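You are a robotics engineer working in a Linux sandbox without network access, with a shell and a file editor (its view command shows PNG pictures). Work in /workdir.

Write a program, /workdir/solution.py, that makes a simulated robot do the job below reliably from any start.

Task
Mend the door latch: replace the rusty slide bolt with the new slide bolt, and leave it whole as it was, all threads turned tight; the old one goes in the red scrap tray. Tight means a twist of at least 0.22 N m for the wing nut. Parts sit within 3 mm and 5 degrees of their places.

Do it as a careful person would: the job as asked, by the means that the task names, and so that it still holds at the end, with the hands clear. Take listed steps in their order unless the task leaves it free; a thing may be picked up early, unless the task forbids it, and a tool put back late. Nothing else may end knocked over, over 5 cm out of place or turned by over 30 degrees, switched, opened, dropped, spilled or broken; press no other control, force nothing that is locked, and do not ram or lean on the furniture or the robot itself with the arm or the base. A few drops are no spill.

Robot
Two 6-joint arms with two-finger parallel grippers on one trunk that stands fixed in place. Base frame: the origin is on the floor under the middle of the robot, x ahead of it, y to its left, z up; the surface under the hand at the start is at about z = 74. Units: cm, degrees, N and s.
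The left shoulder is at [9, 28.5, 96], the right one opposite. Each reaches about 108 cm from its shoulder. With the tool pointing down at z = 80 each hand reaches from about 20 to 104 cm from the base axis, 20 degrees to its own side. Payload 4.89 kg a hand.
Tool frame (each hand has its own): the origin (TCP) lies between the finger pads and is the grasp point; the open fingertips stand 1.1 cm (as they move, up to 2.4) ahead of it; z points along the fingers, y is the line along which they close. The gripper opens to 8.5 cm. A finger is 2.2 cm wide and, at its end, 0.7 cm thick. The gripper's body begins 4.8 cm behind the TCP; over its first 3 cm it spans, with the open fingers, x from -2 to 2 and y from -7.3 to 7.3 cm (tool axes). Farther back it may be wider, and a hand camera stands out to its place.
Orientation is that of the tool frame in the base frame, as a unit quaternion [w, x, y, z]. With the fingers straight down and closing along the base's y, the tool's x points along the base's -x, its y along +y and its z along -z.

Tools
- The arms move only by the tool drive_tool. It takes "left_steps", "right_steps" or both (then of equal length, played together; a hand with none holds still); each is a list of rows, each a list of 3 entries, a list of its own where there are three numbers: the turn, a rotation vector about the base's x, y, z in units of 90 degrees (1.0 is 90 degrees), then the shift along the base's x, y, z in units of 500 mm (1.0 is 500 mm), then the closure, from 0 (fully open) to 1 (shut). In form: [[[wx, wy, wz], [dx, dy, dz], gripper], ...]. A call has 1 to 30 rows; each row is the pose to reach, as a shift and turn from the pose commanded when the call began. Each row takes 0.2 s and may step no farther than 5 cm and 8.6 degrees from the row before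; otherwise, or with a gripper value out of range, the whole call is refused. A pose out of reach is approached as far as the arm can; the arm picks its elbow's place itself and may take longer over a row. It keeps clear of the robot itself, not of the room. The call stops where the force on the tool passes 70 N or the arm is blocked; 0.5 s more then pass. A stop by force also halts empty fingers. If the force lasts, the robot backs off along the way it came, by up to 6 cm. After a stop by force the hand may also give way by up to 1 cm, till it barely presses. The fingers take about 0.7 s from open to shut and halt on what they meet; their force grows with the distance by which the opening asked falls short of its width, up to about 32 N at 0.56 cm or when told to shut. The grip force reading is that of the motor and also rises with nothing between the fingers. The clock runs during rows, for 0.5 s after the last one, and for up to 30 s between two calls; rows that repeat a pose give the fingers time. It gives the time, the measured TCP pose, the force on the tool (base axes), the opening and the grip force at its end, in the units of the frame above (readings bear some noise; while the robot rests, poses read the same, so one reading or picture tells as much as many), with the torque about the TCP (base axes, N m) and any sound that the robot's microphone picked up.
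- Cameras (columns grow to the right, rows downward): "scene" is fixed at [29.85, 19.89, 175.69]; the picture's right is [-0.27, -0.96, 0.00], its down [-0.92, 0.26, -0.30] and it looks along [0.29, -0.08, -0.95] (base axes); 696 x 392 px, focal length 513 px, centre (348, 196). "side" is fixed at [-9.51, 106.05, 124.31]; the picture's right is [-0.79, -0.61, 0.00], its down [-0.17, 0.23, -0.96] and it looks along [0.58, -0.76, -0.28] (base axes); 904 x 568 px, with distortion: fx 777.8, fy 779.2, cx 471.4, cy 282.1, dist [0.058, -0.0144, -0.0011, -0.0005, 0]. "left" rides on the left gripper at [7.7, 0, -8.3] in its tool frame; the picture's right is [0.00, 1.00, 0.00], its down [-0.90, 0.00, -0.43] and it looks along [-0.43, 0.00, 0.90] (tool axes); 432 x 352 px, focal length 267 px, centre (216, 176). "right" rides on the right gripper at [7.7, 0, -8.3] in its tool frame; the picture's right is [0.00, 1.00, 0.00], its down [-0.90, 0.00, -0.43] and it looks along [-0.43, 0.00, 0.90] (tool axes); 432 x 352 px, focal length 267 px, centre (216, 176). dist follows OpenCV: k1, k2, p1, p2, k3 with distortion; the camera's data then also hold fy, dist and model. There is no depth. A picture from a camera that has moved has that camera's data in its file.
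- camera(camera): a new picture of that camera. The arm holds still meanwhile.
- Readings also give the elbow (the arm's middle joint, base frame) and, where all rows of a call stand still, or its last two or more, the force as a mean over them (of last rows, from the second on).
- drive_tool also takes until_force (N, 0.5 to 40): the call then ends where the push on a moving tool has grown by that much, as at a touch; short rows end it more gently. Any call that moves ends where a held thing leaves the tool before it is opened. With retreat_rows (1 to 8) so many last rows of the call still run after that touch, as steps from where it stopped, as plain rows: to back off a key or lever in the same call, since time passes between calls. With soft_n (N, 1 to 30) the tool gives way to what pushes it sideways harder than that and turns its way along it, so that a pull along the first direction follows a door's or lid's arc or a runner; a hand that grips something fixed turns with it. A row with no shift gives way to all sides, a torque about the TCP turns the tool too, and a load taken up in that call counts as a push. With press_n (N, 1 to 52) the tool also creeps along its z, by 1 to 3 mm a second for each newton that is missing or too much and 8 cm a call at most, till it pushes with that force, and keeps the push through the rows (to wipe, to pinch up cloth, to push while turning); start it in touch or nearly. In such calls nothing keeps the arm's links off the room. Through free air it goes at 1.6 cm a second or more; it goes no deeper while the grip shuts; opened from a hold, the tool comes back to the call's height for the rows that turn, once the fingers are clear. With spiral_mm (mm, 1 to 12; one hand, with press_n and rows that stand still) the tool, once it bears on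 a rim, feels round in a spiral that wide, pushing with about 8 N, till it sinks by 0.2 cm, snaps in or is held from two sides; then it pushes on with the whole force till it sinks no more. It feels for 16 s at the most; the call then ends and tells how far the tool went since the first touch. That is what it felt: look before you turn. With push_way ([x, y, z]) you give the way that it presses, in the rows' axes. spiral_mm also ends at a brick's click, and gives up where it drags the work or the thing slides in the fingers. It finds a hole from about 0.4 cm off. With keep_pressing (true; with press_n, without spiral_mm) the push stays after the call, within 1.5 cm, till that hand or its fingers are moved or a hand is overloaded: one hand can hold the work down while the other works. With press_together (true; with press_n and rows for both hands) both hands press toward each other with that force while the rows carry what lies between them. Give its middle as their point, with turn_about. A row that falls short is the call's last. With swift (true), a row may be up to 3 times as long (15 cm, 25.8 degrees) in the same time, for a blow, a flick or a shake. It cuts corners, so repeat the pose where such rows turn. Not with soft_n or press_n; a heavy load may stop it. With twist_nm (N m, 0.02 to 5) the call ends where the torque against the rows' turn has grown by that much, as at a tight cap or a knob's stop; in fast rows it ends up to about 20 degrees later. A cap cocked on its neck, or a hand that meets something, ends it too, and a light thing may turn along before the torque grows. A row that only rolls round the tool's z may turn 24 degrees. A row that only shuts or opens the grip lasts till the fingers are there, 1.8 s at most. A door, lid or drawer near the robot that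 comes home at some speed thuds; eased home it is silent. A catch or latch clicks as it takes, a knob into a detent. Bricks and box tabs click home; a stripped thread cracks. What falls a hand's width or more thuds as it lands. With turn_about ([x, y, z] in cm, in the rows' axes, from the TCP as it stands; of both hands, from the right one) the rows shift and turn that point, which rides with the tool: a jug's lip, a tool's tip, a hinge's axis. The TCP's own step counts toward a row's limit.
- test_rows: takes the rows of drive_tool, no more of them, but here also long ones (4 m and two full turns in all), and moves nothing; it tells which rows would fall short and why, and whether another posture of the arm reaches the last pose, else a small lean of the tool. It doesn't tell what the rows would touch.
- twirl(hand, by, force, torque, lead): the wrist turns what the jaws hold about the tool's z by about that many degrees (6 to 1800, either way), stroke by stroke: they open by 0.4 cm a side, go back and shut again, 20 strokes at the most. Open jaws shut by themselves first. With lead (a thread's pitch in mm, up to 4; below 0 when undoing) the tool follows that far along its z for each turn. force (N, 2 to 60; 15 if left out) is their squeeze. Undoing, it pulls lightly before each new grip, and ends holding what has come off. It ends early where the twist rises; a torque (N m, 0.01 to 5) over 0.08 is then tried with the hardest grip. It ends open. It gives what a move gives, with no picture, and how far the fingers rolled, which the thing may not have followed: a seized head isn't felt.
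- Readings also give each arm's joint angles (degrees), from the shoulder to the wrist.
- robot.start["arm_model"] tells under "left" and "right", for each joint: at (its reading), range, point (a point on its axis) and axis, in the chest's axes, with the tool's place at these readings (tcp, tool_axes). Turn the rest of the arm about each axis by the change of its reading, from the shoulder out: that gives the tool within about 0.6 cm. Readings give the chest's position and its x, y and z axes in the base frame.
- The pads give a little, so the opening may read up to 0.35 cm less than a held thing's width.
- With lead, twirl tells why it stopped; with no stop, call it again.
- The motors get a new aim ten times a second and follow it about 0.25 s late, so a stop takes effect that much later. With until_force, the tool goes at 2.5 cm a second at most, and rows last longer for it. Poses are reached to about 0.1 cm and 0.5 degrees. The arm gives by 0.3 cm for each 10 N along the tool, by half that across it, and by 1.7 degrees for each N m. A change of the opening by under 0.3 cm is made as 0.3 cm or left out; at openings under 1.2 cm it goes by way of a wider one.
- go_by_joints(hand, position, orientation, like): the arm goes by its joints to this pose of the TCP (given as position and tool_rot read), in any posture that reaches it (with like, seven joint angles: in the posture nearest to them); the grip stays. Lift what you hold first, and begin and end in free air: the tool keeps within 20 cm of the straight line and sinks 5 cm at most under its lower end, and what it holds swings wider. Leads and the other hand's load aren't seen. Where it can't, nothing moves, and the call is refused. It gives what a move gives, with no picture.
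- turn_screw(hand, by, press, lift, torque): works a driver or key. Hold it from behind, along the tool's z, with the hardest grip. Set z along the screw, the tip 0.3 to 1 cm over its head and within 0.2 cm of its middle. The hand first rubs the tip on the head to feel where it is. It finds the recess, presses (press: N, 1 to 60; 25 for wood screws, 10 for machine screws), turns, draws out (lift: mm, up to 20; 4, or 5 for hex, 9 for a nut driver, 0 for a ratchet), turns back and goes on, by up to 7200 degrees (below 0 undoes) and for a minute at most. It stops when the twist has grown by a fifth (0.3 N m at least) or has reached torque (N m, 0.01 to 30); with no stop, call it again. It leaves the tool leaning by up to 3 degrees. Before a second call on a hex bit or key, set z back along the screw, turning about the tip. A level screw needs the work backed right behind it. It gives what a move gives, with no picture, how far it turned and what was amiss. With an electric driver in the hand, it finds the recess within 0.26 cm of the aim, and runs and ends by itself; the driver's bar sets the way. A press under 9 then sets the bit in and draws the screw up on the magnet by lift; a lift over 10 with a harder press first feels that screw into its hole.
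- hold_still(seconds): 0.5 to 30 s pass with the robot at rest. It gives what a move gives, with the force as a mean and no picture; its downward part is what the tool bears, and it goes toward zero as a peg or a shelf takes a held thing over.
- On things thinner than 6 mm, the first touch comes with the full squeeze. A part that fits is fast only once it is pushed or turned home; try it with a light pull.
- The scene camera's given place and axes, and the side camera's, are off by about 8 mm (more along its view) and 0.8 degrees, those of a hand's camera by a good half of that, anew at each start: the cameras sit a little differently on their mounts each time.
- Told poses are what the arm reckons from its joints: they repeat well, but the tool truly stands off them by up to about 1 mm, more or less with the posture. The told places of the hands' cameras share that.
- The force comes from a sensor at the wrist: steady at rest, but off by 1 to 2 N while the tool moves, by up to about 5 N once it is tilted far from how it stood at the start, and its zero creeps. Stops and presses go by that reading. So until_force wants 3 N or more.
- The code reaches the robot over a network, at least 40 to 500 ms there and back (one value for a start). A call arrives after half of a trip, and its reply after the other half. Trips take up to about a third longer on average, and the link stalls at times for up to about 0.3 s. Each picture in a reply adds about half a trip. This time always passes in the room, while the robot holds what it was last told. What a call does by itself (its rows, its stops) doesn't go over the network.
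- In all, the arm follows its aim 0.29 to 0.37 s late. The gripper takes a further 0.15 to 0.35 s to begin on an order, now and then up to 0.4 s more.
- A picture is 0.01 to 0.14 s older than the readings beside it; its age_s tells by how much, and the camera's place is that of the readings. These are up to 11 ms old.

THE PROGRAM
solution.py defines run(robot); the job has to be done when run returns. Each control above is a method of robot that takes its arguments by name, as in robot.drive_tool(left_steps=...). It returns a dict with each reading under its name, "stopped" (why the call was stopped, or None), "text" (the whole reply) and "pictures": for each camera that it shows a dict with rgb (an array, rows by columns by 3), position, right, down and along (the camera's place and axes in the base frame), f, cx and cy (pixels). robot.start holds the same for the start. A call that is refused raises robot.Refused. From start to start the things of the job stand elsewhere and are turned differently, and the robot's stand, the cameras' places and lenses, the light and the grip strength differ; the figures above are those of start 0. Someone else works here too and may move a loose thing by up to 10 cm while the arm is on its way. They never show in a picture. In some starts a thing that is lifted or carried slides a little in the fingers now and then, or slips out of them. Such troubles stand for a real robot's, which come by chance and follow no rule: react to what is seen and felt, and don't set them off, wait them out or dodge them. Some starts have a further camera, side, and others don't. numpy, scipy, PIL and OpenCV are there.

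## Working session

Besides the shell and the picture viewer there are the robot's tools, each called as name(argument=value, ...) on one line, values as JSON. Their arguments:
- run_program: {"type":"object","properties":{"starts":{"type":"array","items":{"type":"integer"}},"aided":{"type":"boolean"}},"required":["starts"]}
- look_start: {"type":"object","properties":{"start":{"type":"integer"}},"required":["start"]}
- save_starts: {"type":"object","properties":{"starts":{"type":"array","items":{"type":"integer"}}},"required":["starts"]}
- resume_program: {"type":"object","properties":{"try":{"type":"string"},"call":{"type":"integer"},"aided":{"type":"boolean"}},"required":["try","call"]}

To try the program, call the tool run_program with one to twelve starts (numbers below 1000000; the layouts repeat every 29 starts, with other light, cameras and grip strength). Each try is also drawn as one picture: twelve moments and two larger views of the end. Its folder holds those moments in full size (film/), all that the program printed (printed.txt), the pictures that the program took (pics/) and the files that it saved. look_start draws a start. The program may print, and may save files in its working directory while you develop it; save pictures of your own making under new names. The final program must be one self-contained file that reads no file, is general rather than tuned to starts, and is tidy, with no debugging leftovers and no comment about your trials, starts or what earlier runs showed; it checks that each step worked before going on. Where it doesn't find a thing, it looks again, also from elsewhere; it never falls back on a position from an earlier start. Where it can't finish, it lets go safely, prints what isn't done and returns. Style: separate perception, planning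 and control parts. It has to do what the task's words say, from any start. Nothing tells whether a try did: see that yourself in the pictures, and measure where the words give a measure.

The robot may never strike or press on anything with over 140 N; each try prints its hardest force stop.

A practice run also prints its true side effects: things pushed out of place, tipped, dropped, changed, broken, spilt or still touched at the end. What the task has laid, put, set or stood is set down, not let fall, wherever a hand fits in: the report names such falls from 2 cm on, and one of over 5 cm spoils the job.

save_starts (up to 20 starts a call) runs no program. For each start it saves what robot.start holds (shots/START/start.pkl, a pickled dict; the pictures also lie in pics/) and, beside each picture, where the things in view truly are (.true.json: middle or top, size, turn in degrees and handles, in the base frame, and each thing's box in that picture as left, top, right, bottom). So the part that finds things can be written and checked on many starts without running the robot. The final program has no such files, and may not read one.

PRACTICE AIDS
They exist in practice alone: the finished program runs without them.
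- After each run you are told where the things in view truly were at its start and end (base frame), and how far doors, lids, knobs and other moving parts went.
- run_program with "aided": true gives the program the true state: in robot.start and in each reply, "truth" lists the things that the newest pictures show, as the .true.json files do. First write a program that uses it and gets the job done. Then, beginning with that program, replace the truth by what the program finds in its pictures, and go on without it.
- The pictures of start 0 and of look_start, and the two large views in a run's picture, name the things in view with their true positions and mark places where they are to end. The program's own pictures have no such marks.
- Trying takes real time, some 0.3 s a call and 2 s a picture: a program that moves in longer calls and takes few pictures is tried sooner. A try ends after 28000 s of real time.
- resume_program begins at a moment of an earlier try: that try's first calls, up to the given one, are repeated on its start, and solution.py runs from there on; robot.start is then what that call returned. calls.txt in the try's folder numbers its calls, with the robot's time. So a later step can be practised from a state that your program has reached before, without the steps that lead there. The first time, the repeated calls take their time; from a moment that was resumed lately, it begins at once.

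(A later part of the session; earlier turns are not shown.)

View /workdir/v/a.png

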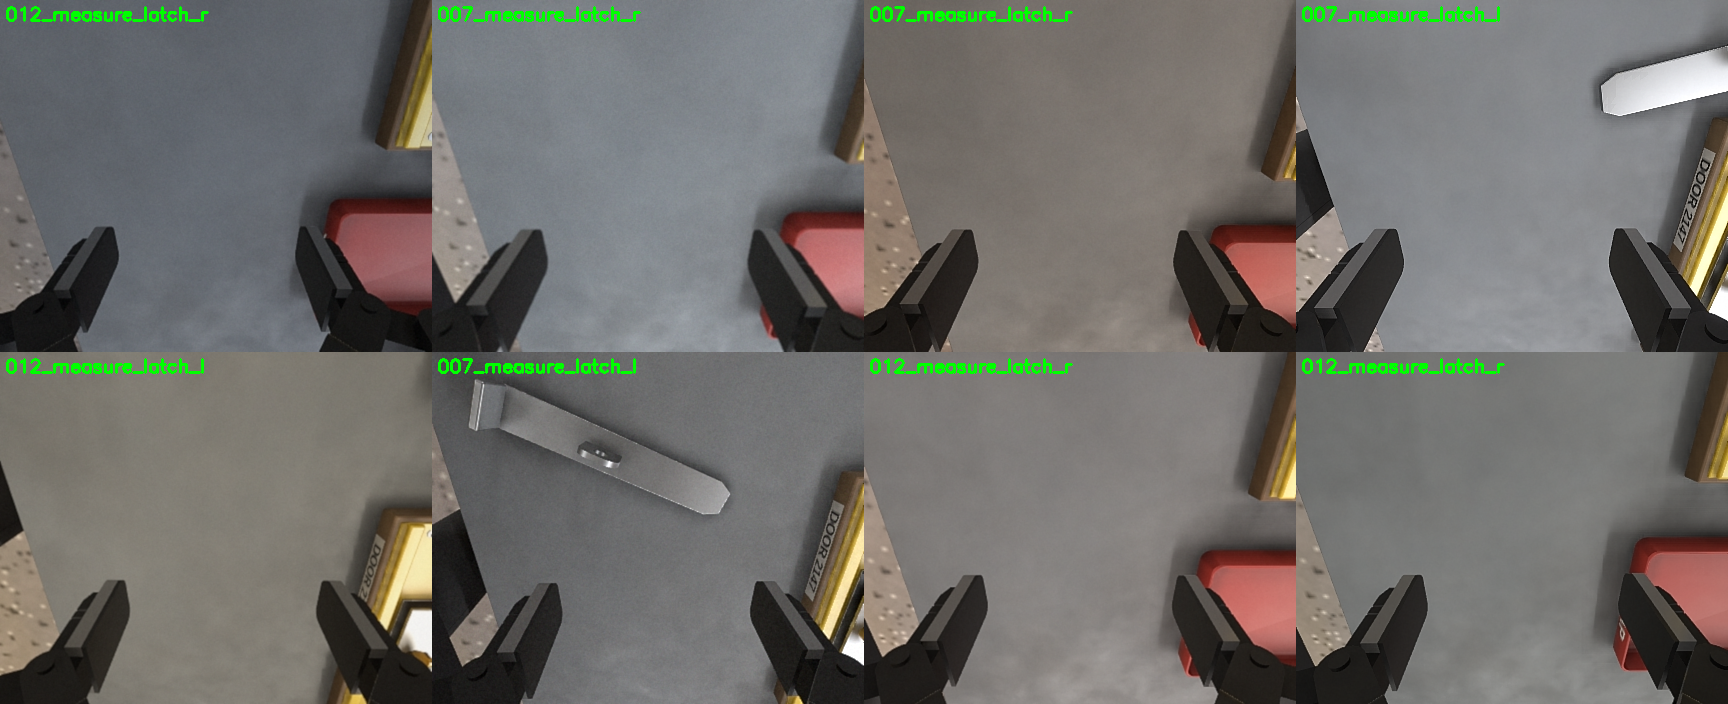

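```bash
cd /workdir; wc -l src/* dev/*; cat src/00_head* src/10_geometry* src/20_models*
```

```text
    13 src/00_head.py
   189 src/10_geometry.py
   231 src/20_models.py
   399 src/30_perception.py
   236 src/40_planning.py
   107 src/50_control.py
   516 src/60_job.py
   139 dev/aided1.py
    28 dev/cov.py
    14 dev/crop.py
     0 dev/dims.json
     5 dev/ed.py
    25 dev/inject.py
    34 dev/lib0.py
    46 dev/lib1.py
    58 dev/mfit.py
    67 dev/mfit2.py
    75 dev/mfit3.py
    54 dev/mfit4.py
     6 dev/mk.sh
    16 dev/mont.py
    52 dev/mounts.pkl
    47 dev/mounts_full.pkl
    15 dev/o2.py
    43 dev/off.py
    13 dev/pk.py
    21 dev/sm.py
    10 dev/summ.py
    20 dev/tb.py
     7 dev/tl.py
    37 dev/tumble.py
    99 dev/wrap.py
  2622 total
"""Mend the door latch: swap the rusty slide bolt for the new one.

Parts of this file: geometry, models, perception, planning, control, the job.
Units are cm, degrees, N and N m; poses are 4 x 4 matrices in the base frame.
"""
import functools
import itertools

import cv2
import numpy as np
from scipy.spatial import KDTree
from scipy.spatial.transform import Rotation


# ---------------------------------------------------------------------------
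# Geometry
# ---------------------------------------------------------------------------

def pose(x=0.0, y=0.0, z=0.0, yaw=0.0, pitch=0.0, roll=0.0):
    """A pose that is turned about z, then its own y, then its own x."""
    result = np.eye(4)
    result[:3, :3] = Rotation.from_euler("ZYX", [yaw, pitch, roll], degrees=True).as_matrix()
    result[:3, 3] = x, y, z
    return result


def inverse(frame):
    result = np.eye(4)
    result[:3, :3] = frame[:3, :3].T
    result[:3, 3] = -frame[:3, :3].T @ frame[:3, 3]
    return result


def transform(frame, points):
    return np.asarray(points, float) @ frame[:3, :3].T + frame[:3, 3]


def nudged(frame, shift=(0, 0, 0), turn=(0, 0, 0)):
    """The frame, shifted and turned (rotation vector, radians) along the base's axes."""
    result = frame.copy()
    result[:3, :3] = Rotation.from_rotvec(turn).as_matrix() @ frame[:3, :3]
    result[:3, 3] += shift
    return result


def raised(frame, height):
    return nudged(frame, (0, 0, height))


def yaw_of(frame):
    """The turn about the vertical that is left when the frame's tilt is taken out."""
    return np.degrees(np.arctan2(frame[1, 0] - frame[0, 1], frame[0, 0] + frame[1, 1]))


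def tilt_of(frame):
    return np.degrees(np.arccos(np.clip(frame[2, 2], -1, 1)))


def levelled(frame, z):
    return pose(frame[0, 3], frame[1, 3], z, yaw_of(frame))


def wrapped(angle, period=360.0):
    return (angle + period / 2) % period - period / 2


def distance(a, b):
    return np.linalg.norm(a[:3, 3] - b[:3, 3])


def angle_between(a, b):
    return np.degrees(Rotation.from_matrix(a[:3, :3].T @ b[:3, :3]).magnitude())


def between(a, b, share):
    """A pose on the way from a to b.  The yaw never passes through 180 degrees."""
    def parts(frame):
        yaw = yaw_of(frame)
        tilt = Rotation.from_matrix((pose(yaw=-yaw) @ frame)[:3, :3]).as_rotvec()
        return np.array([*frame[:3, 3], yaw, *tilt])

    mixed = (1 - share) * parts(a) + share * parts(b)
    return pose(*mixed[:4]) @ nudged(np.eye(4), turn=mixed[4:])


def spread(corners, stride, turn=8.0):
    """Poses from the first corner (left out) to the last, at most a stride and a turn apart."""
    poses = []
    for a, b in zip(corners, corners[1:]):
        angle = abs(yaw_of(b) - yaw_of(a))
        angle += angle_between(pose(yaw=-yaw_of(a)) @ a, pose(yaw=-yaw_of(b)) @ b)
        count = int(np.ceil(max(distance(a, b) / stride, angle / turn) - 1e-6))
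        poses += [between(a, b, (k + 1) / count) for k in range(count)]
    return poses or [corners[-1]]


def rectangle(x0, x1, y0, y1):
    return np.array([(x0, y0), (x1, y0), (x1, y1), (x0, y1)], float)


def circle(x, y, radius, corners=16):
    """A polygon whose sides touch the circle at their middles."""
    angles = (np.arange(corners) + 0.5) * 2 * np.pi / corners
    return np.c_[np.cos(angles), np.sin(angles)] * radius / np.cos(np.pi / corners) + (x, y)


def ring(outline, level, axis=2):
    """A flat outline, set at a level along one axis."""
    return np.insert(np.asarray(outline, float), axis, level, axis=1)


class Solid:
    """A convex body between two rings of corners.

    Its edges are rows of (start, end, normal of one face, normal of the other face).
    """

    def __init__(self, first, second):
        self.rings = first, second
        self.corners = np.vstack([first, second])
        middle = self.corners.mean(0)
        count = len(first)

        def plane(a, b, c):
            normal = np.cross(b - a, c - a)
            normal *= np.sign(normal @ (a - middle)) / np.linalg.norm(normal)
            return np.append(normal, normal @ a)

        caps = [plane(r[0], r[count // 3], r[2 * count // 3]) for r in (first, second)]
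        sides = [plane(first[i - 1], first[i], second[i]) for i in range(count)]
        self.planes = np.array(caps + sides)
        self.edges = []
        for i, side in enumerate(sides):
            self.edges += [(first[i - 1], first[i], caps[0][:3], side[:3]),
                           (second[i - 1], second[i], caps[1][:3], side[:3]),
                           (first[i], second[i], side[:3], sides[(i + 1) % count][:3])]


def prism(outline, low, high, axis=2):
    return Solid(ring(outline, low, axis), ring(outline, high, axis))


def box(x0, x1, y0, y1, z0, z1):
    return prism(rectangle(x0, x1, y0, y1), z0, z1)


def mark(outline, level, axis=2, facing=1):
    """The edges of a hole or a patch of colour on a flat face."""
    corners, normal = ring(outline, level, axis), np.eye(3)[axis] * facing
    return [(corners[i - 1], corners[i], normal, normal) for i in range(len(corners))]


class Shape:
    """A rigid thing made of convex solids, with points spread along its edges."""

    def __init__(self, solids, marks=(), spacing=0.4):
        self.solids = solids
        self.corners = np.vstack([solid.corners for solid in solids])
        self.middle = (self.corners.min(0) + self.corners.max(0)) / 2
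        self.radius = np.linalg.norm(self.corners - self.middle, axis=1).max()
        self.planes = np.vstack([solid.planes for solid in solids])
        self.first_planes = np.cumsum([0] + [len(solid.planes) for solid in solids[:-1]])
        rows = []
        for start, end, one, other in [e for solid in solids for e in solid.edges] + list(marks):
            length = np.linalg.norm(end - start)
            count = max(1, round(length / spacing))
            rounded = 0.75 < one @ other < 0.9999
            for share in (np.arange(count) + 0.5) / count:
                rows.append([*(start + share * (end - start)), *(end - start) / length,
                             *one, *other, rounded, min(1, length / count / spacing)])
        rows = np.array(rows)
        self.points, self.tangents = rows[:, 0:3], rows[:, 3:6]
        self.one, self.other = rows[:, 6:9], rows[:, 9:12]
        self.rounded, self.weights = rows[:, 12] > 0, rows[:, 13]

    def surface(self):
        """Points all over the shape's edges and the end faces of its solids."""
        patches = [self.points, self.corners]
        for corners in (corners for solid in self.solids for corners in solid.rings):
            middle = corners.mean(0)
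            for a, b in zip(corners, np.roll(corners, 1, axis=0)):
                rim = np.linspace(a, b, int(np.linalg.norm(b - a) / 0.4) + 2)
                count = int(np.linalg.norm(a - middle) / 0.4) + 2
                patches.append(np.linspace(rim, np.tile(middle, (len(rim), 1)), count))
        return np.vstack([patch.reshape(-1, 3) for patch in patches])

    def facing(self, eye):
        """Which edge points show from the eye; a rounded side shows only as an outline."""
        sight = eye - self.points
        one, other = (sight * self.one).sum(1) > 0, (sight * self.other).sum(1) > 0
        return np.where(self.rounded, one ^ other, one | other)

    def hides(self, eye, points, margin=-0.02):
        """Which points lie behind or in this shape, grown by the margin."""
        room = self.planes[:, 3] + margin - self.planes[:, :3] @ eye
        pace = (points - eye) @ self.planes[:, :3].T
        reached = room / np.where(np.abs(pace) < 1e-9, 1e-9, pace)
        enters = np.maximum.reduceat(np.where(pace <= -1e-9, reached, 0), self.first_planes, 1)
        leaves = np.minimum.reduceat(np.where(pace > -1e-9, reached, 1), self.first_planes, 1)
        return (enters < np.minimum(leaves, 1)).any(1)


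# ---------------------------------------------------------------------------
# Models: what the things and the gripper look like
#
# Each thing's origin is in the middle of its underside.  As assembled, x runs
# from stud to stud and y along the bolt, from its nose to its tab.
# ---------------------------------------------------------------------------

TABLE = 74.0
STUD_OFFSET = 4.4
STUD_TOP = 5.03
BOLT_SEAT = 2.6
COVER_SEAT = 3.42
NUT_SEAT = 3.72
THREAD_START = 4.5
THREAD_PITCH = 0.125
CYLINDER_Y = -3.8
LUG_Y = 1.25
BOLT_Y = 0.75
TRAY_HALF_SIZE = (12.85, 7.35)
TRAY_FLOOR = 0.4
TRAY_RIM = 3.0
PAD_HALF = 1.1


def board_parts():
    solids = [box(-8.98, 8.98, -14.28, 14.28, 0, 1.84), box(-8.49, 8.49, -13.99, 13.99, 1.84, 2.3),
              box(-6.2, 6.2, -6.2, 6.2, 2.3, BOLT_SEAT)]
    marks = []
    for side in (-1, 1):
        solids += [box(side * 6.84, side * 8.06, -13.99, 13.99, 2.3, 2.75),
                   box(side * 1.7, side * 2.39, -5.48, 5.48, BOLT_SEAT, 3.37),
                   box(side * 1.94, side * 3.96, -12.74, -9.84, 2.3, 4.6),
                   prism(circle(side * STUD_OFFSET, 0, 0.86, 12), BOLT_SEAT, COVER_SEAT),
                   prism(circle(side * STUD_OFFSET, 0, 0.33, 10), COVER_SEAT, STUD_TOP)]
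        for end in (-1, 1):
            marks += mark(circle(side * 5.8, end * 13.12, 0.36, 8), 2.32)
    return solids, marks


def cover_parts(z=0.0):
    face, top = z + 0.3, z + 2.72
    solids = [box(-6.01, 6.01, -6.01, 6.01, z, face),
              prism(circle(0, CYLINDER_Y, 1.58, 20), face, top)]
    marks = mark(circle(0, CYLINDER_Y, 1.2), top) + mark(rectangle(-0.35, 0.35, -1.07, 5.05), face)
    for side in (-1, 1):
        marks += mark(circle(side * STUD_OFFSET, 0, 0.49, 10), face)
    return solids, marks


def shut_latch_shape():
    (board, screws), (cover, holes) = board_parts(), cover_parts(COVER_SEAT)
    return Shape(board + cover, screws + holes, spacing=0.6)


def bolt_shape():
    half_bar = [(1.0, -9.73), (1.58, -8.58), (1.58, 9.73)]
    half_lug = [(1.48, 0.64), (1.48, 3.08), (1.36, 3.54), (1.02, 3.88), (0.56, 4.0)]
    bar = half_bar + [(-x, y) for x, y in half_bar[::-1]]
    lug = np.array(half_lug + [(-y, z) for y, z in half_lug[::-1]]) + (LUG_Y, 0)
    solids = [prism(bar, 0, 0.64), box(-1.58, 1.58, 9.08, 9.73, 0.64, 3.45),
              prism(lug, -0.2, 0.2, 0)]
    hole = circle(LUG_Y, 2.72, 0.56, 8)
    return Shape(solids, mark(hole, 0.2, 0, 1) + mark(hole, -0.2, 0, -1))


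def nut_shape():
    wing = np.array([(0.6, 0.17), (1.1, 0.17), (2.04, 1.2), (2.02, 1.75), (1.86, 2.12),
                     (1.21, 2.08), (0.63, 1.07)])
    solids = [prism(circle(0, 0, 0.835), 0, 1.07)]
    solids += [prism(wing * (side, 1), -0.16, 0.16, 0) for side in (-1, 1)]
    bore = circle(0, 0, 0.4, 10)
    return Shape(solids, mark(bore, 1.07) + mark(bore, 0, 2, -1), spacing=0.25)


def tray_shape():
    (x, y), wall = TRAY_HALF_SIZE, 0.35
    solids = [box(-x, x, -y, y, 0, TRAY_FLOOR)]
    for side in (-1, 1):
        solids += [box(-x, x, side * (y - wall), side * y, TRAY_FLOOR, TRAY_RIM),
                   box(side * (x - wall), side * x, wall - y, y - wall, TRAY_FLOOR, TRAY_RIM)]
    return Shape(solids, spacing=1.0)


def leaflet_shape():
    """The instruction sheet, which leans back behind the latch.  Its origin is at its foot."""
    face = np.array([(0, -21, 0), (0, 21, 0), (13.4, 21, 26.5), (13.4, -21, 26.5)], float)
    return Shape([Solid(face, face + (0.3, 0, 0))], spacing=1.0)


def fingertip_level(opening):
    return -np.interp(opening, [1.7, 3.0, 4.2, 6.5, 8.5], [2.36, 2.30, 2.16, 1.75, 1.05])


@functools.lru_cache(maxsize=None)
def gripper_shape(opening, camera=False):
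    """The gripper in the hand's frame: z up along the fingers, y the way they close."""
    tip, inner = fingertip_level(opening), opening / 2
    solids = [box(-2.0, 2.0, -4.5, 4.5, 4.8, 9.0)]
    for side in (-1, 1):
        backing = np.array([(0.7, 0.4), (1.25, 0.4), (2.6, 3.8), (0.7, 3.8)]) + (inner, tip)
        link = np.array([(0.1, 3.9), (0.9, 2.7), (2.2, 3.7), (4.0, 6.3), (4.0, 7.5 - tip),
                         (0.1, 7.5 - tip)]) + (inner, tip)
        solids += [box(-PAD_HALF, PAD_HALF, side * inner, side * (inner + 0.75), tip, tip + 3.9),
                   prism(backing * (side, 1), -0.8, 0.8, 0), prism(link * (side, 1), -1.4, 1.4, 0)]
    if camera:
        solids.append(box(-10.5, -2.0, -2.5, 2.5, 7.0, 12.0))
    return Shape(solids, spacing=0.6)


class Grasp:
    """A way to hold a thing: the hand's pose in the thing's frame, and the width it grips."""

    def __init__(self, hand, pinch, width, drawback=0.0, play=1.5):
        self.hand, self.pinch, self.drawback = hand, np.array(pinch, float), drawback
        self.width, self.opening = width, max(width, 1.0) + play


def upright_grasps(pinch, width, yaws, leans, drawback_across=0.0):
    return [Grasp(pose(*pinch, yaw, lean) @ pose(z=1.2 + PAD_HALF * np.tan(np.radians(abs(lean)))),
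                  pinch, width, abs(lean) + drawback_across * abs(np.sin(np.radians(yaw))))
            for yaw in yaws for lean in both_ways(*leans)]


def patch(xs, ys, z):
    return np.array([(x, y, z) for x in xs for y in ys], float)


def both_ways(*angles):
    return [0, *angles, *(-angle for angle in angles)]


class Thing:
    """A thing of the job, and where it is.

    `period` is the turn after which it looks the same, and `leans` are the ways in which
    it may lie after a fall.  Where none of its `grasps` fits, it can be gripped between
    the two points of one of its `pinches`.  `misses` are hand poses that failed to grip it.
    """

    def __init__(self, name, shape, colour, coloured_points,
                 grasps=(), leans=(), pinches=(), period=360):
        self.name, self.shape, self.period = name, shape, period
        self.colour, self.coloured_points = colour, coloured_points
        self.grasps, self.leans, self.pinches = list(grasps), list(leans), np.array(pinches, float)
        self.pose, self.misses = None, []

    @property
    def middle(self):
        return transform(self.pose, self.shape.middle)


def bolt(name, colour):
    leans = [pose(roll=roll) @ pose(pitch=pitch)
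             for roll in both_ways(7, 14, 21, 35) for pitch in both_ways(15, 30, 55, 90)]
    pinches = [((-1.58, y, 0.3), (1.58, y, 0.3)) for y in (-1.7, 4.2)]
    pinches += [((0, -1.7, 0), (0, -1.7, 0.64)), ((-0.2, LUG_Y, 3.0), (0.2, LUG_Y, 3.0))]
    return Thing(name, bolt_shape(), colour, patch((-0.9, 0.9), (-8, -6, -4, -2, 4.5, 6.5), 0.64),
                 upright_grasps((0, LUG_Y, 2.9), 0.4, (90, -90), (10, 20, 30)), leans, pinches)


def cover():
    leans = [pose(pitch=pitch, roll=roll)
             for pitch, roll in itertools.product(both_ways(12, 24, 36), repeat=2)]
    grasps = upright_grasps((0, CYLINDER_Y, 1.7), 3.2, range(0, 360, 30), (15, 30), 20)
    return Thing("cover", Shape(*cover_parts()), "brass", ring(circle(0, CYLINDER_Y, 0.8, 8), 2.72),
                 grasps, leans)


def wing_nut():
    brass = np.vstack([patch((-0.6, 0.6), (0,), 0.85), patch((0,), (-1.4, 1.4), 1.4)])
    leans = [pose(pitch=pitch) @ pose(yaw=spin)
             for pitch in both_ways(30, 60, 90, 122, 160)[1:] for spin in both_ways(20, 50) + [90]]
    pinches = [((0, -2.03, 1.5), (0, 2.03, 1.5)), ((-0.83, 0, 0.7), (0.83, 0, 0.7)),
               ((0, 0, 0), (0, 0, 1.95))]
    pinches += [((-0.16, y, 1.6), (0.16, y, 1.6)) for y in (-1.6, 1.6)]
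    return Thing("wing nut", nut_shape(), "brass", brass,
                 upright_grasps((0, 0, 1.52), 1.67, (90, -90), (20,)), leans, pinches, period=180)


class Kit:
    """All things of the job."""

    def __init__(self):
        paint = patch((-6, -4.5, 4.5, 6), (-8, 7.5, 10, 12.5), 2.3)
        self.shut_latch = Thing("latch", shut_latch_shape(), "yellow", paint)
        self.board = Thing("latch", Shape(*board_parts(), spacing=0.6), "yellow", paint)
        self.cover, self.nuts = cover(), [wing_nut(), wing_nut()]
        self.old_bolt, self.new_bolt = bolt("rusty bolt", "rust"), bolt("new bolt", "grey")
        self.tray = Thing("scrap tray", tray_shape(), "red",
                          patch((-11, -4, 4, 11), (-5.5, 5.5), TRAY_FLOOR), period=180)
        self.leaflet = Thing("leaflet", leaflet_shape(), "cream",
                             patch((0.5,), np.linspace(-20, 20, 12), 1.0))

    def besides(self, thing=None):
        """The other things whose places are known."""
        things = [self.board, self.cover, self.old_bolt, self.new_bolt, self.tray, self.leaflet,
                  *self.nuts]
        return [other for other in things if other is not thing and other.pose is not None]

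    def levels_for(self, thing, point):
        """The heights at which a thing can lie flat there: on the ground, or in its seat."""
        in_tray = thing is not self.tray and self.tray.pose is not None and np.all(
            np.abs(transform(inverse(self.tray.pose), point)[:2]) < TRAY_HALF_SIZE)
        return TABLE + np.array([TRAY_FLOOR * in_tray, BOLT_SEAT, COVER_SEAT, NUT_SEAT])


class Terrain:
    """How high the known things stand, each widened by a margin."""

    CELL = 0.2
    CORNER = np.array([0.0, -80.0])
    SIZE = np.array([600, 800])

    def __init__(self, things, margin):
        heights = np.full(self.SIZE, TABLE, np.float32)
        for thing in things:
            points = transform(thing.pose, thing.shape.surface)
            np.maximum.at(heights, self.cells(points), points[:, 2])
        width = 2 * round(margin / self.CELL) + 1
        self.heights = cv2.dilate(
            heights, cv2.getStructuringElement(cv2.MORPH_ELLIPSE, (width, width)))

    def cells(self, points):
        index = np.rint((points[:, :2] - self.CORNER) / self.CELL).astype(int)
        return tuple(np.clip(index, 0, self.SIZE - 1).T)

    def headroom(self, shape, place):
        """How far a shape at that place could sink before it touches."""
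        points = transform(place, shape.surface)
        return (points[:, 2] - self.heights[self.cells(points)]).min()
```

```bash
cd /workdir; cat src/30_perception*
```

```text
# ---------------------------------------------------------------------------
# Perception: from pictures to poses
# ---------------------------------------------------------------------------

DIRECTIONS = 12

# Hue range (degrees) and saturation range of each colour, after white balance.
COLOURS = {"yellow": (43, 62, 0.4, 1), "brass": (26, 44, 0.4, 1), "rust": (3, 24, 0.3, 0.75),
           "red": (-15, 8, 0.4, 1), "cream": (15, 70, 0.08, 1), "grey": (-180, 180, 0, 0.25)}

# How far a fit may move a thing along (cm) and about (degrees) x, y and z.
FREE = (2, 2, 2, 20, 20, 20)
FLAT = (2, 2, 1e-4, 1e-4, 1e-4, 20)
SLIGHT = (0.2, 0.2, 1e-4, 1e-4, 1e-4, 0.5)
MOUNT_PLAY = (0.5, 0.5, 0.7, 0.7, 0.7, 0.7)

# Shares of a thing's edges that must show: to correct its pose, to take it as found,
# and to try no other pose.
LIKELY = 0.42
FOUND = 0.5
SURE = 0.68


def camera_pose(picture):
    frame = pose(*picture["position"])
    axes = np.column_stack([picture["right"], picture["down"], picture["along"]])
    frame[:3, :3] = Rotation.from_matrix(axes).as_matrix()
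    return frame


class Mount:
    """How a camera sits on its hand: as the robot tells it, and how far it is off that."""

    def __init__(self, told):
        self.told, self.error = told, np.eye(4)


class View:
    """One picture, with the camera's place and the picture's edges and colours."""

    def __init__(self, picture, mount=None, hand=np.eye(4), opening=None):
        self.rgb = np.asarray(picture["rgb"])[..., :3].astype(np.float32)
        self.mount, self.hand = mount or Mount(camera_pose(picture)), hand
        self.focal, self.centre = picture["f"], np.array([picture["cx"], picture["cy"]]) - 0.5

        smooth = cv2.GaussianBlur(np.log(self.rgb + 30), (0, 0), 0.5)
        gx, gy = cv2.Scharr(smooth, -1, 1, 0) / 32, cv2.Scharr(smooth, -1, 0, 1) / 32
        products = np.dstack([(gx * gx).mean(2), (gx * gy).mean(2), (gy * gy).mean(2)])
        self.tensor = cv2.GaussianBlur(products, (0, 0), 0.6)
        self.noise = max(np.sqrt(np.median(products[..., 0] + products[..., 2])), 0.003)

        self.free = np.zeros(self.rgb.shape[:2], np.uint8)
        self.free[3:-3, 3:-3] = 1
        if opening is not None:
            for solid in gripper_shape(round(opening, 1)).solids:
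                cv2.fillConvexPoly(self.free, self.outline(transform(hand, solid.corners)), 0)
            self.free = cv2.erode(self.free, np.ones((5, 5), np.uint8))

    @property
    def frame(self):
        return self.hand @ self.mount.told @ self.mount.error

    def project(self, points):
        local = transform(inverse(self.frame), points)
        return local[..., :2] / np.maximum(local[..., 2:], 0.1) * self.focal + self.centre

    def outline(self, points):
        return cv2.convexHull(np.rint(self.project(points)).astype(np.int32))

    def blank_out(self, thing):
        """Ignore the part of the picture that a thing covers, if its place is known."""
        if thing.pose is not None:
            points = transform(thing.pose, thing.shape.points)
            points = points[transform(inverse(self.frame), points)[:, 2] > 2]
            if len(points):
                outline = self.outline(points)
                cv2.fillConvexPoly(self.free, outline, 0)
                cv2.polylines(self.free, [outline], True, 0, self.free.shape[1] // 30)
        return self

    def cells(self, pixels):
        """Row and column indices; pixels beyond the picture fall on its masked border."""
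        height, width = self.free.shape
        index = np.rint(np.clip(pixels, 0, (width - 1, height - 1))).astype(int)
        return index[..., 1], index[..., 0]

    def tinted(self, colour):
        """A map that is 1 where the picture has that colour."""
        rgb = cv2.GaussianBlur(self.rgb, (0, 0), 0.8) + 1
        brightest = rgb.max(2)
        neutral = (rgb.min(2) > 0.75 * brightest) & (brightest > 60) & (brightest < 240)
        if neutral.sum() > 500:
            rgb /= np.median(rgb[neutral] / brightest[neutral][:, None], axis=0)
        hue, saturation, _ = cv2.split(cv2.cvtColor(rgb, cv2.COLOR_RGB2HSV))
        hue = wrapped(hue)
        low, high, pale, full = COLOURS[colour]
        inside = (hue >= low) & (hue <= high) & (saturation >= pale) & (saturation <= full)
        return inside.astype(np.uint8) * self.free

    def quality(self, strength):
        return strength ** 2 / (strength ** 2 + (3 * self.noise) ** 2)

    def seen_edges(self, thing, place, others):
        """Edge points of a thing at that place that show: points, pixels, normals, weights."""
        shape, eye = thing.shape, self.frame[:3, 3]
        index = np.flatnonzero(shape.facing(transform(inverse(place), eye)))
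        points = transform(place, shape.points[index])
        shown = self.free[self.cells(self.project(points))] > 0
        middle = transform(place, shape.middle)
        blockers = [(shape, place)] + [
            (other.shape, other.pose) for other in others
            if np.linalg.norm(other.middle - middle) < other.shape.radius + shape.radius + 4]
        for blocker, at in blockers:
            local = inverse(at)
            shown[shown] = ~blocker.hides(transform(local, eye), transform(local, points[shown]))
        index, points = index[shown], points[shown]
        pixels = self.project(points)
        along = self.project(points + 0.01 * shape.tangents[index] @ place[:3, :3].T) - pixels
        length = np.linalg.norm(along, axis=1) + 1e-9
        scale = 0.01 * self.focal / np.linalg.norm(points - eye, axis=1)
        weights = shape.weights[index] * np.minimum(length / scale, 1)
        return points, pixels, along[:, ::-1] * (1, -1) / length[:, None], weights

    def nearest_edges(self, pixels, normals, reach):
        """For each pixel: the offset of the likeliest edge along its normal, and its quality."""
        if not len(pixels):
            return np.zeros(0), np.zeros(0)
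        steps = np.arange(-reach - 0.5, reach + 0.51, 0.5)
        spots = (pixels[:, None] + steps[:, None] * normals[:, None]).astype(np.float32)
        xx, xy, yy = cv2.split(cv2.remap(self.tensor, spots, None, cv2.INTER_CUBIC))
        nx, ny = normals[:, :1], normals[:, 1:]
        energy = np.maximum(xx * nx * nx + 2 * xy * nx * ny + yy * ny * ny, 0)
        across = np.sqrt(energy)
        strength = np.maximum(across - np.sqrt(np.maximum(xx + yy - energy, 0)), 0)[:, 1:-1]
        before, at, after = across[:, :-2], across[:, 1:-1], across[:, 2:]
        quality = self.quality(strength) * ((at >= before) & (at > after))
        merit = quality * strength ** 0.3 * np.exp(-0.5 * (steps[1:-1] / (0.6 * reach)) ** 2)
        best = np.arange(len(pixels)), merit.argmax(1)
        bend = np.minimum(before[best] - 2 * at[best] + after[best], -1e-9)
        fine = np.clip(0.25 * (before[best] - after[best]) / bend, -0.25, 0.25)
        return steps[1:-1][best[1]] + fine, quality[best]

    def direction_maps(self, spread, others):
        """Edge evidence for each direction in the picture, without the edges of known things."""
        xx, xy, yy = cv2.split(self.tensor)
        strength = np.sqrt(np.hypot(xx - yy, 2 * xy))
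        strength = np.maximum(strength - cv2.GaussianBlur(strength, (0, 0), 4), 0)
        quality = self.quality(1.5 * strength) * self.free
        normal = np.degrees(np.arctan2(2 * xy, xx - yy)) / 2
        explained = np.zeros((DIRECTIONS, *quality.shape), np.uint8)
        for other in others:
            rest = [thing for thing in others if thing is not other]
            _, pixels, normals, _ = self.seen_edges(other, other.pose, rest)
            for pixel, (nx, ny) in zip(pixels, normals):
                ends = np.rint([pixel - (-5 * ny, 5 * nx), pixel + (-5 * ny, 5 * nx)]).astype(int)
                for turn in (-1, 0, 1):
                    layer = explained[(direction_of(-ny, nx) + turn) % DIRECTIONS]
                    cv2.line(layer, *map(tuple, ends.tolist()), 1, 4)
        kernel = cv2.getStructuringElement(cv2.MORPH_ELLIPSE, (2 * spread + 1,) * 2)
        maps = []
        for k in range(DIRECTIONS):
            off = wrapped(normal + 90 - k * 180 / DIRECTIONS, 180)
            evidence = quality * np.exp(-(off / 20) ** 2) * (1 - 0.8 * explained[k])
            maps.append(cv2.dilate(evidence.astype(np.float32), kernel))
        return np.maximum(maps - 0.7 * np.mean(maps, axis=0), 0)


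def direction_of(dx, dy):
    return np.rint(np.arctan2(dy, dx) * DIRECTIONS / np.pi).astype(int) % DIRECTIONS


def twist_pose(twist):
    return nudged(np.eye(4), twist[:3], twist[3:])


def fit(views, thing, start, others, play, reaches=(8, 5, 3, 2, 2), axes=np.eye(4), mount=None):
    """Move a thing from a rough pose till its edges lie on those in the views.

    The play is along the given axes, else the base's.  With a mount, that is
    corrected as well.  Returns the thing's pose.
    """
    spreads = np.array([play, MOUNT_PLAY if mount else (1e-6,) * 6], float)
    spreads[:, 3:] = np.radians(spreads[:, 3:])
    prior = 1 / spreads.ravel() ** 2
    pivot = pose(*thing.shape.middle)
    pivot[:3, :3] = Rotation.from_matrix(start[:3, :3].T @ axes[:3, :3]).as_matrix()
    place, state = start, np.zeros(12)
    if mount:
        state[6:] = *mount.error[:3, 3], *Rotation.from_matrix(mount.error[:3, :3]).as_rotvec()
    for reach in reaches:
        rows, offsets, weights = [], [], []
        for view in views:
            points, pixels, normals, weight = view.seen_edges(thing, place, others)
            offset, quality = view.nearest_edges(pixels, normals, reach)
            local = transform(inverse(view.frame), points)
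            depth = local[:, 2:]
            slope = np.c_[normals, -(normals * local[:, :2] / depth).sum(1)] * view.focal / depth
            to_thing = inverse(place @ pivot)
            own_slope = slope @ (to_thing @ view.frame)[:3, :3].T
            rows.append(np.c_[own_slope, np.cross(transform(to_thing, points), own_slope),
                              -slope, -np.cross(local, slope)])
            offsets.append(offset)
            weights.append(weight * quality)
        rows, offsets, weights = np.vstack(rows), np.hstack(offsets), np.hstack(weights)
        step = np.zeros(12)
        for _ in range(5):
            trust = 0.25 * weights / (1 + ((offsets - rows @ step) / max(0.7, reach / 3)) ** 2)
            step = np.linalg.solve(rows.T @ (rows * trust[:, None]) + np.diag(prior),
                                   rows.T @ (trust * offsets) - prior * state)
        state += step
        place = place @ pivot @ twist_pose(step[:6]) @ inverse(pivot)
        if mount:
            mount.error = twist_pose(state[6:])
    return place


def support(views, thing, place, others=()):
    """The share of a thing's edges that the views show where that pose puts them."""
    found = expected = 0.0
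    for view in views:
        _, pixels, normals, weights = view.seen_edges(thing, place, others)
        offsets, quality = view.nearest_edges(pixels, normals, 2)
        found += weights @ (quality * np.exp(-(offsets / 1.6) ** 2))
        expected += max(weights.sum(), 0.12 * thing.shape.weights.sum())
    return found / expected


def colour_share(views, thing, place):
    """The share of a thing's coloured points that have their colour in the views."""
    hits = shown = 0
    for view in views:
        cells = view.cells(view.project(transform(place, thing.coloured_points)))
        hits += view.tinted(thing.colour)[cells].sum()
        shown += view.free[cells].sum()
    return hits / max(shown, 1)


def evidence_volume(views, thing, others, grid, levels):
    """Edge evidence for each level heading, and colour evidence last, at each level and cell."""
    cell = grid[1, 0, 0] - grid[0, 0, 0]
    total = np.zeros((DIRECTIONS + 1, len(levels), *grid.shape[:2]), np.float32)
    count = np.zeros(total.shape[1:], np.float32)
    for view in views:
        middle = grid + (0, 0, np.mean(levels))
        range_ = view.frame[2, 3] - np.mean(levels)
        maps = view.direction_maps(max(1, round(0.7 * cell * view.focal / range_)), others)
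        tint = cv2.blur(view.tinted(thing.colour).astype(np.float32), (3, 3))
        pixels, directions = view.project(middle), []
        for angle in np.arange(DIRECTIONS) * np.pi / DIRECTIONS:
            along = view.project(middle + (0.1 * np.cos(angle), 0.1 * np.sin(angle), 0)) - pixels
            directions.append(direction_of(along[..., 0], along[..., 1]))
        for k, level in enumerate(levels):
            rows, columns = view.cells(view.project(grid + (0, 0, level)))
            free = view.free[rows, columns]
            total[:-1, k] += maps[np.array(directions), rows, columns] * free
            total[-1, k] += tint[rows, columns]
            count[k] += free
    return np.rint(total * 100 / np.maximum(count, 1)).astype(np.uint16)


def template(thing, lean):
    """What a thing with that lean shows from above: points, and their edges' headings.

    The points are measured from under its middle.  The last ones have no heading, but its colour.
    """
    shape, above = thing.shape, 200 * lean[2, :3]
    tangents = transform(lean, shape.tangents)
    index = np.flatnonzero(shape.facing(above) & (np.abs(tangents[:, 2]) < 0.5)
                           & ~shape.hides(above, shape.points))
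    index = index[np.searchsorted(np.cumsum(shape.weights[index]),
                                  np.linspace(0, shape.weights[index].sum(), 72, False))]
    frame = lean @ pose(*-shape.middle)
    frame[2, 3] -= transform(frame, shape.corners)[:, 2].min()
    points = np.vstack([shape.points[index], np.resize(thing.coloured_points, (24, 3))])
    return frame, transform(frame, points), tangents[index]


def search(views, thing, others, centre, radius, cell, height=0.0, leans=None, yaws=None, keep=8):
    """Rough poses of a thing near a place, best first.

    Each lean is tried at each yaw, all over a square round the centre, with the
    thing's lowest point anywhere from the table up to the given height.
    """
    shape, rise = thing.shape, 0.5
    yaws = yaws or range(0, thing.period, 5 if shape.radius > 5 else 15)
    templates = [template(thing, lean) for lean in leans or [np.eye(4)]]
    half, rim = int(radius / cell), int(shape.radius / cell) + 2
    axis = np.arange(-half - rim, half + rim + 1) * cell
    grid = np.stack(np.meshgrid(axis + centre[0], axis + centre[1], [0.0], indexing="ij"), -1)
    size, layers = 2 * half + 1, int(height / rise) + 1
    tallest = max(points[:, 2].max() for _, points, _ in templates)
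    levels = TABLE + rise * np.arange(layers + int(tallest / rise) + 1)
    volume = evidence_volume(views, thing, others, grid[:, :, 0], levels)

    found = []
    for (frame, points, tangents), yaw in itertools.product(templates, yaws):
        channels = np.full(len(points), DIRECTIONS)
        channels[:len(tangents)] = direction_of(*transform(pose(yaw=yaw), tangents).T[:2])
        cells = np.rint(transform(pose(yaw=yaw), points) / (cell, cell, rise)).astype(int)
        score = np.zeros((layers, size, size), np.uint16)
        for channel, (i, j, k) in zip(channels, (cells + (rim, rim, 0)).tolist()):
            score += volume[channel, k:k + layers, i:i + size, j:j + size]
        for _ in range(2):
            k, i, j = np.unravel_index(score.argmax(), score.shape)
            foot = pose(*grid[i + rim, j + rim, 0, :2], levels[k], yaw)
            found.append((int(score[k, i, j]), foot @ frame))
            score[:, max(i - rim, 0):i + rim, max(j - rim, 0):j + rim] = 0

    best = []
    for _, place in sorted(found, key=lambda entry: -entry[0]):
        if all(distance(place, other) > 1 or angle_between(place, other) > 12 for other in best):
            best.append(place)
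            if len(best) == keep:
                break
    return best


def possible(thing, place, others):
    """Whether a thing can be there: not sunk into the table, and not where its twin is."""
    middle = transform(place, thing.shape.middle)
    twins = [other for other in others if other.shape.radius == thing.shape.radius]
    return (transform(place, thing.shape.corners)[:, 2].min() > TABLE - 0.8
            and all(np.linalg.norm(twin.middle - middle) > 1 for twin in twins))


def fits(views, thing, starts, others, *how):
    """The support and the pose of each possible fit from the starts."""
    places = [fit(views, thing, start, others, *how) for start in starts]
    return [(support(views, thing, place, others), place) for place in places
            if possible(thing, place, others)]


def best_fit(*problem):
    return max(fits(*problem), key=lambda entry: entry[0], default=(0.0, None))


def recognise(views, thing, kit, centre, expected=None):
    """A thing's pose from views of the ground round a centre, or None.

    It is sought where it is expected, then upright nearby, then as after a fall.
    """
    small, others = thing.shape.radius < 5, kit.besides(thing)
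    cell, terrain = 0.2 if small else 0.35, Terrain(others, 0)

    def candidates():
        yield [] if expected is None else [expected]
        yield search(views, thing, others, centre, 12, cell, 6)
        if thing.leans:
            yield search(views, thing, others, centre, 10, 1.5 * cell, 4, thing.leans, keep=16)

    def merit(entry):
        """Fainter edges will do for a small thing that has its colour and rests on something."""
        score, place = entry
        return score + 0.12 * (small and abs(terrain.headroom(thing.shape, place)) < 0.4
                               and colour_share(views, thing, place) > 0.8)

    found = []
    for starts in candidates():
        found += fits(views, thing, starts, others, FREE)
        if any(score > SURE for score, _ in found):
            break
    best = max(found, key=merit, default=None)
    if best is None or merit(best) < FOUND:
        return None
    score, place = best
    levels = kit.levels_for(thing, place[:3, 3])
    level = levels[np.abs(levels - place[2, 3]).argmin()]
    if tilt_of(place) < 8 and abs(level - place[2, 3]) < (0.6 if level == levels[0] else 0.25):
        flat = fit(views, thing, levelled(place, level), others, FLAT, (5, 3, 2, 2))
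        if support(views, thing, flat, others) > score - (0.12 if level == levels[0] else 0.05):
            return flat
    return place


def leaflet_pose(views, kit):
    """The pose of the leaflet behind the latch, or None if the views don't show it."""
    centre = kit.board.pose[:2, 3] + (22, 0)
    starts = search(views, kit.leaflet, [kit.board], centre, 16, 0.6, yaws=range(-18, 19, 3))
    score, place = best_fit(views, kit.leaflet, starts, [], FLAT, (14, 10, 7, 5, 3, 2))
    return place if score > FOUND else None


def pose_in_hand(view, thing, expected):
    """The support and the pose of a held thing, which may have slid or turned in the fingers."""
    pivot = view.hand @ pose(z=-1.2)

    def attempt(play, *choices):
        starts = [pivot @ pose(x, 0, -slide, yaw, pitch) @ inverse(pivot) @ expected
                  for x, slide, yaw, pitch in itertools.product(*choices)]
        return best_fit([view], thing, starts, (), play, (7, 4, 3, 2, 2), view.hand)

    slides = 0.4 * np.arange(6)
    slid = attempt((0.05, 0.1, 0.6, 1e-4, 1e-4, 5), [0], slides, both_ways(3, 12, 22), [0])
    turned = attempt((0.1, 0.1, 0.6, 2, 10, 5), [0], slides[::2], [0], [0])
    if max(slid[0], turned[0]) < 0.55:
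        turned = attempt((0.3, 0.1, 1, 2, 10, 10), both_ways(0.5, 1), slides[::2],
                         both_ways(12), both_ways(8, 20))
    return turned if turned[0] > slid[0] + 0.08 else slid
```

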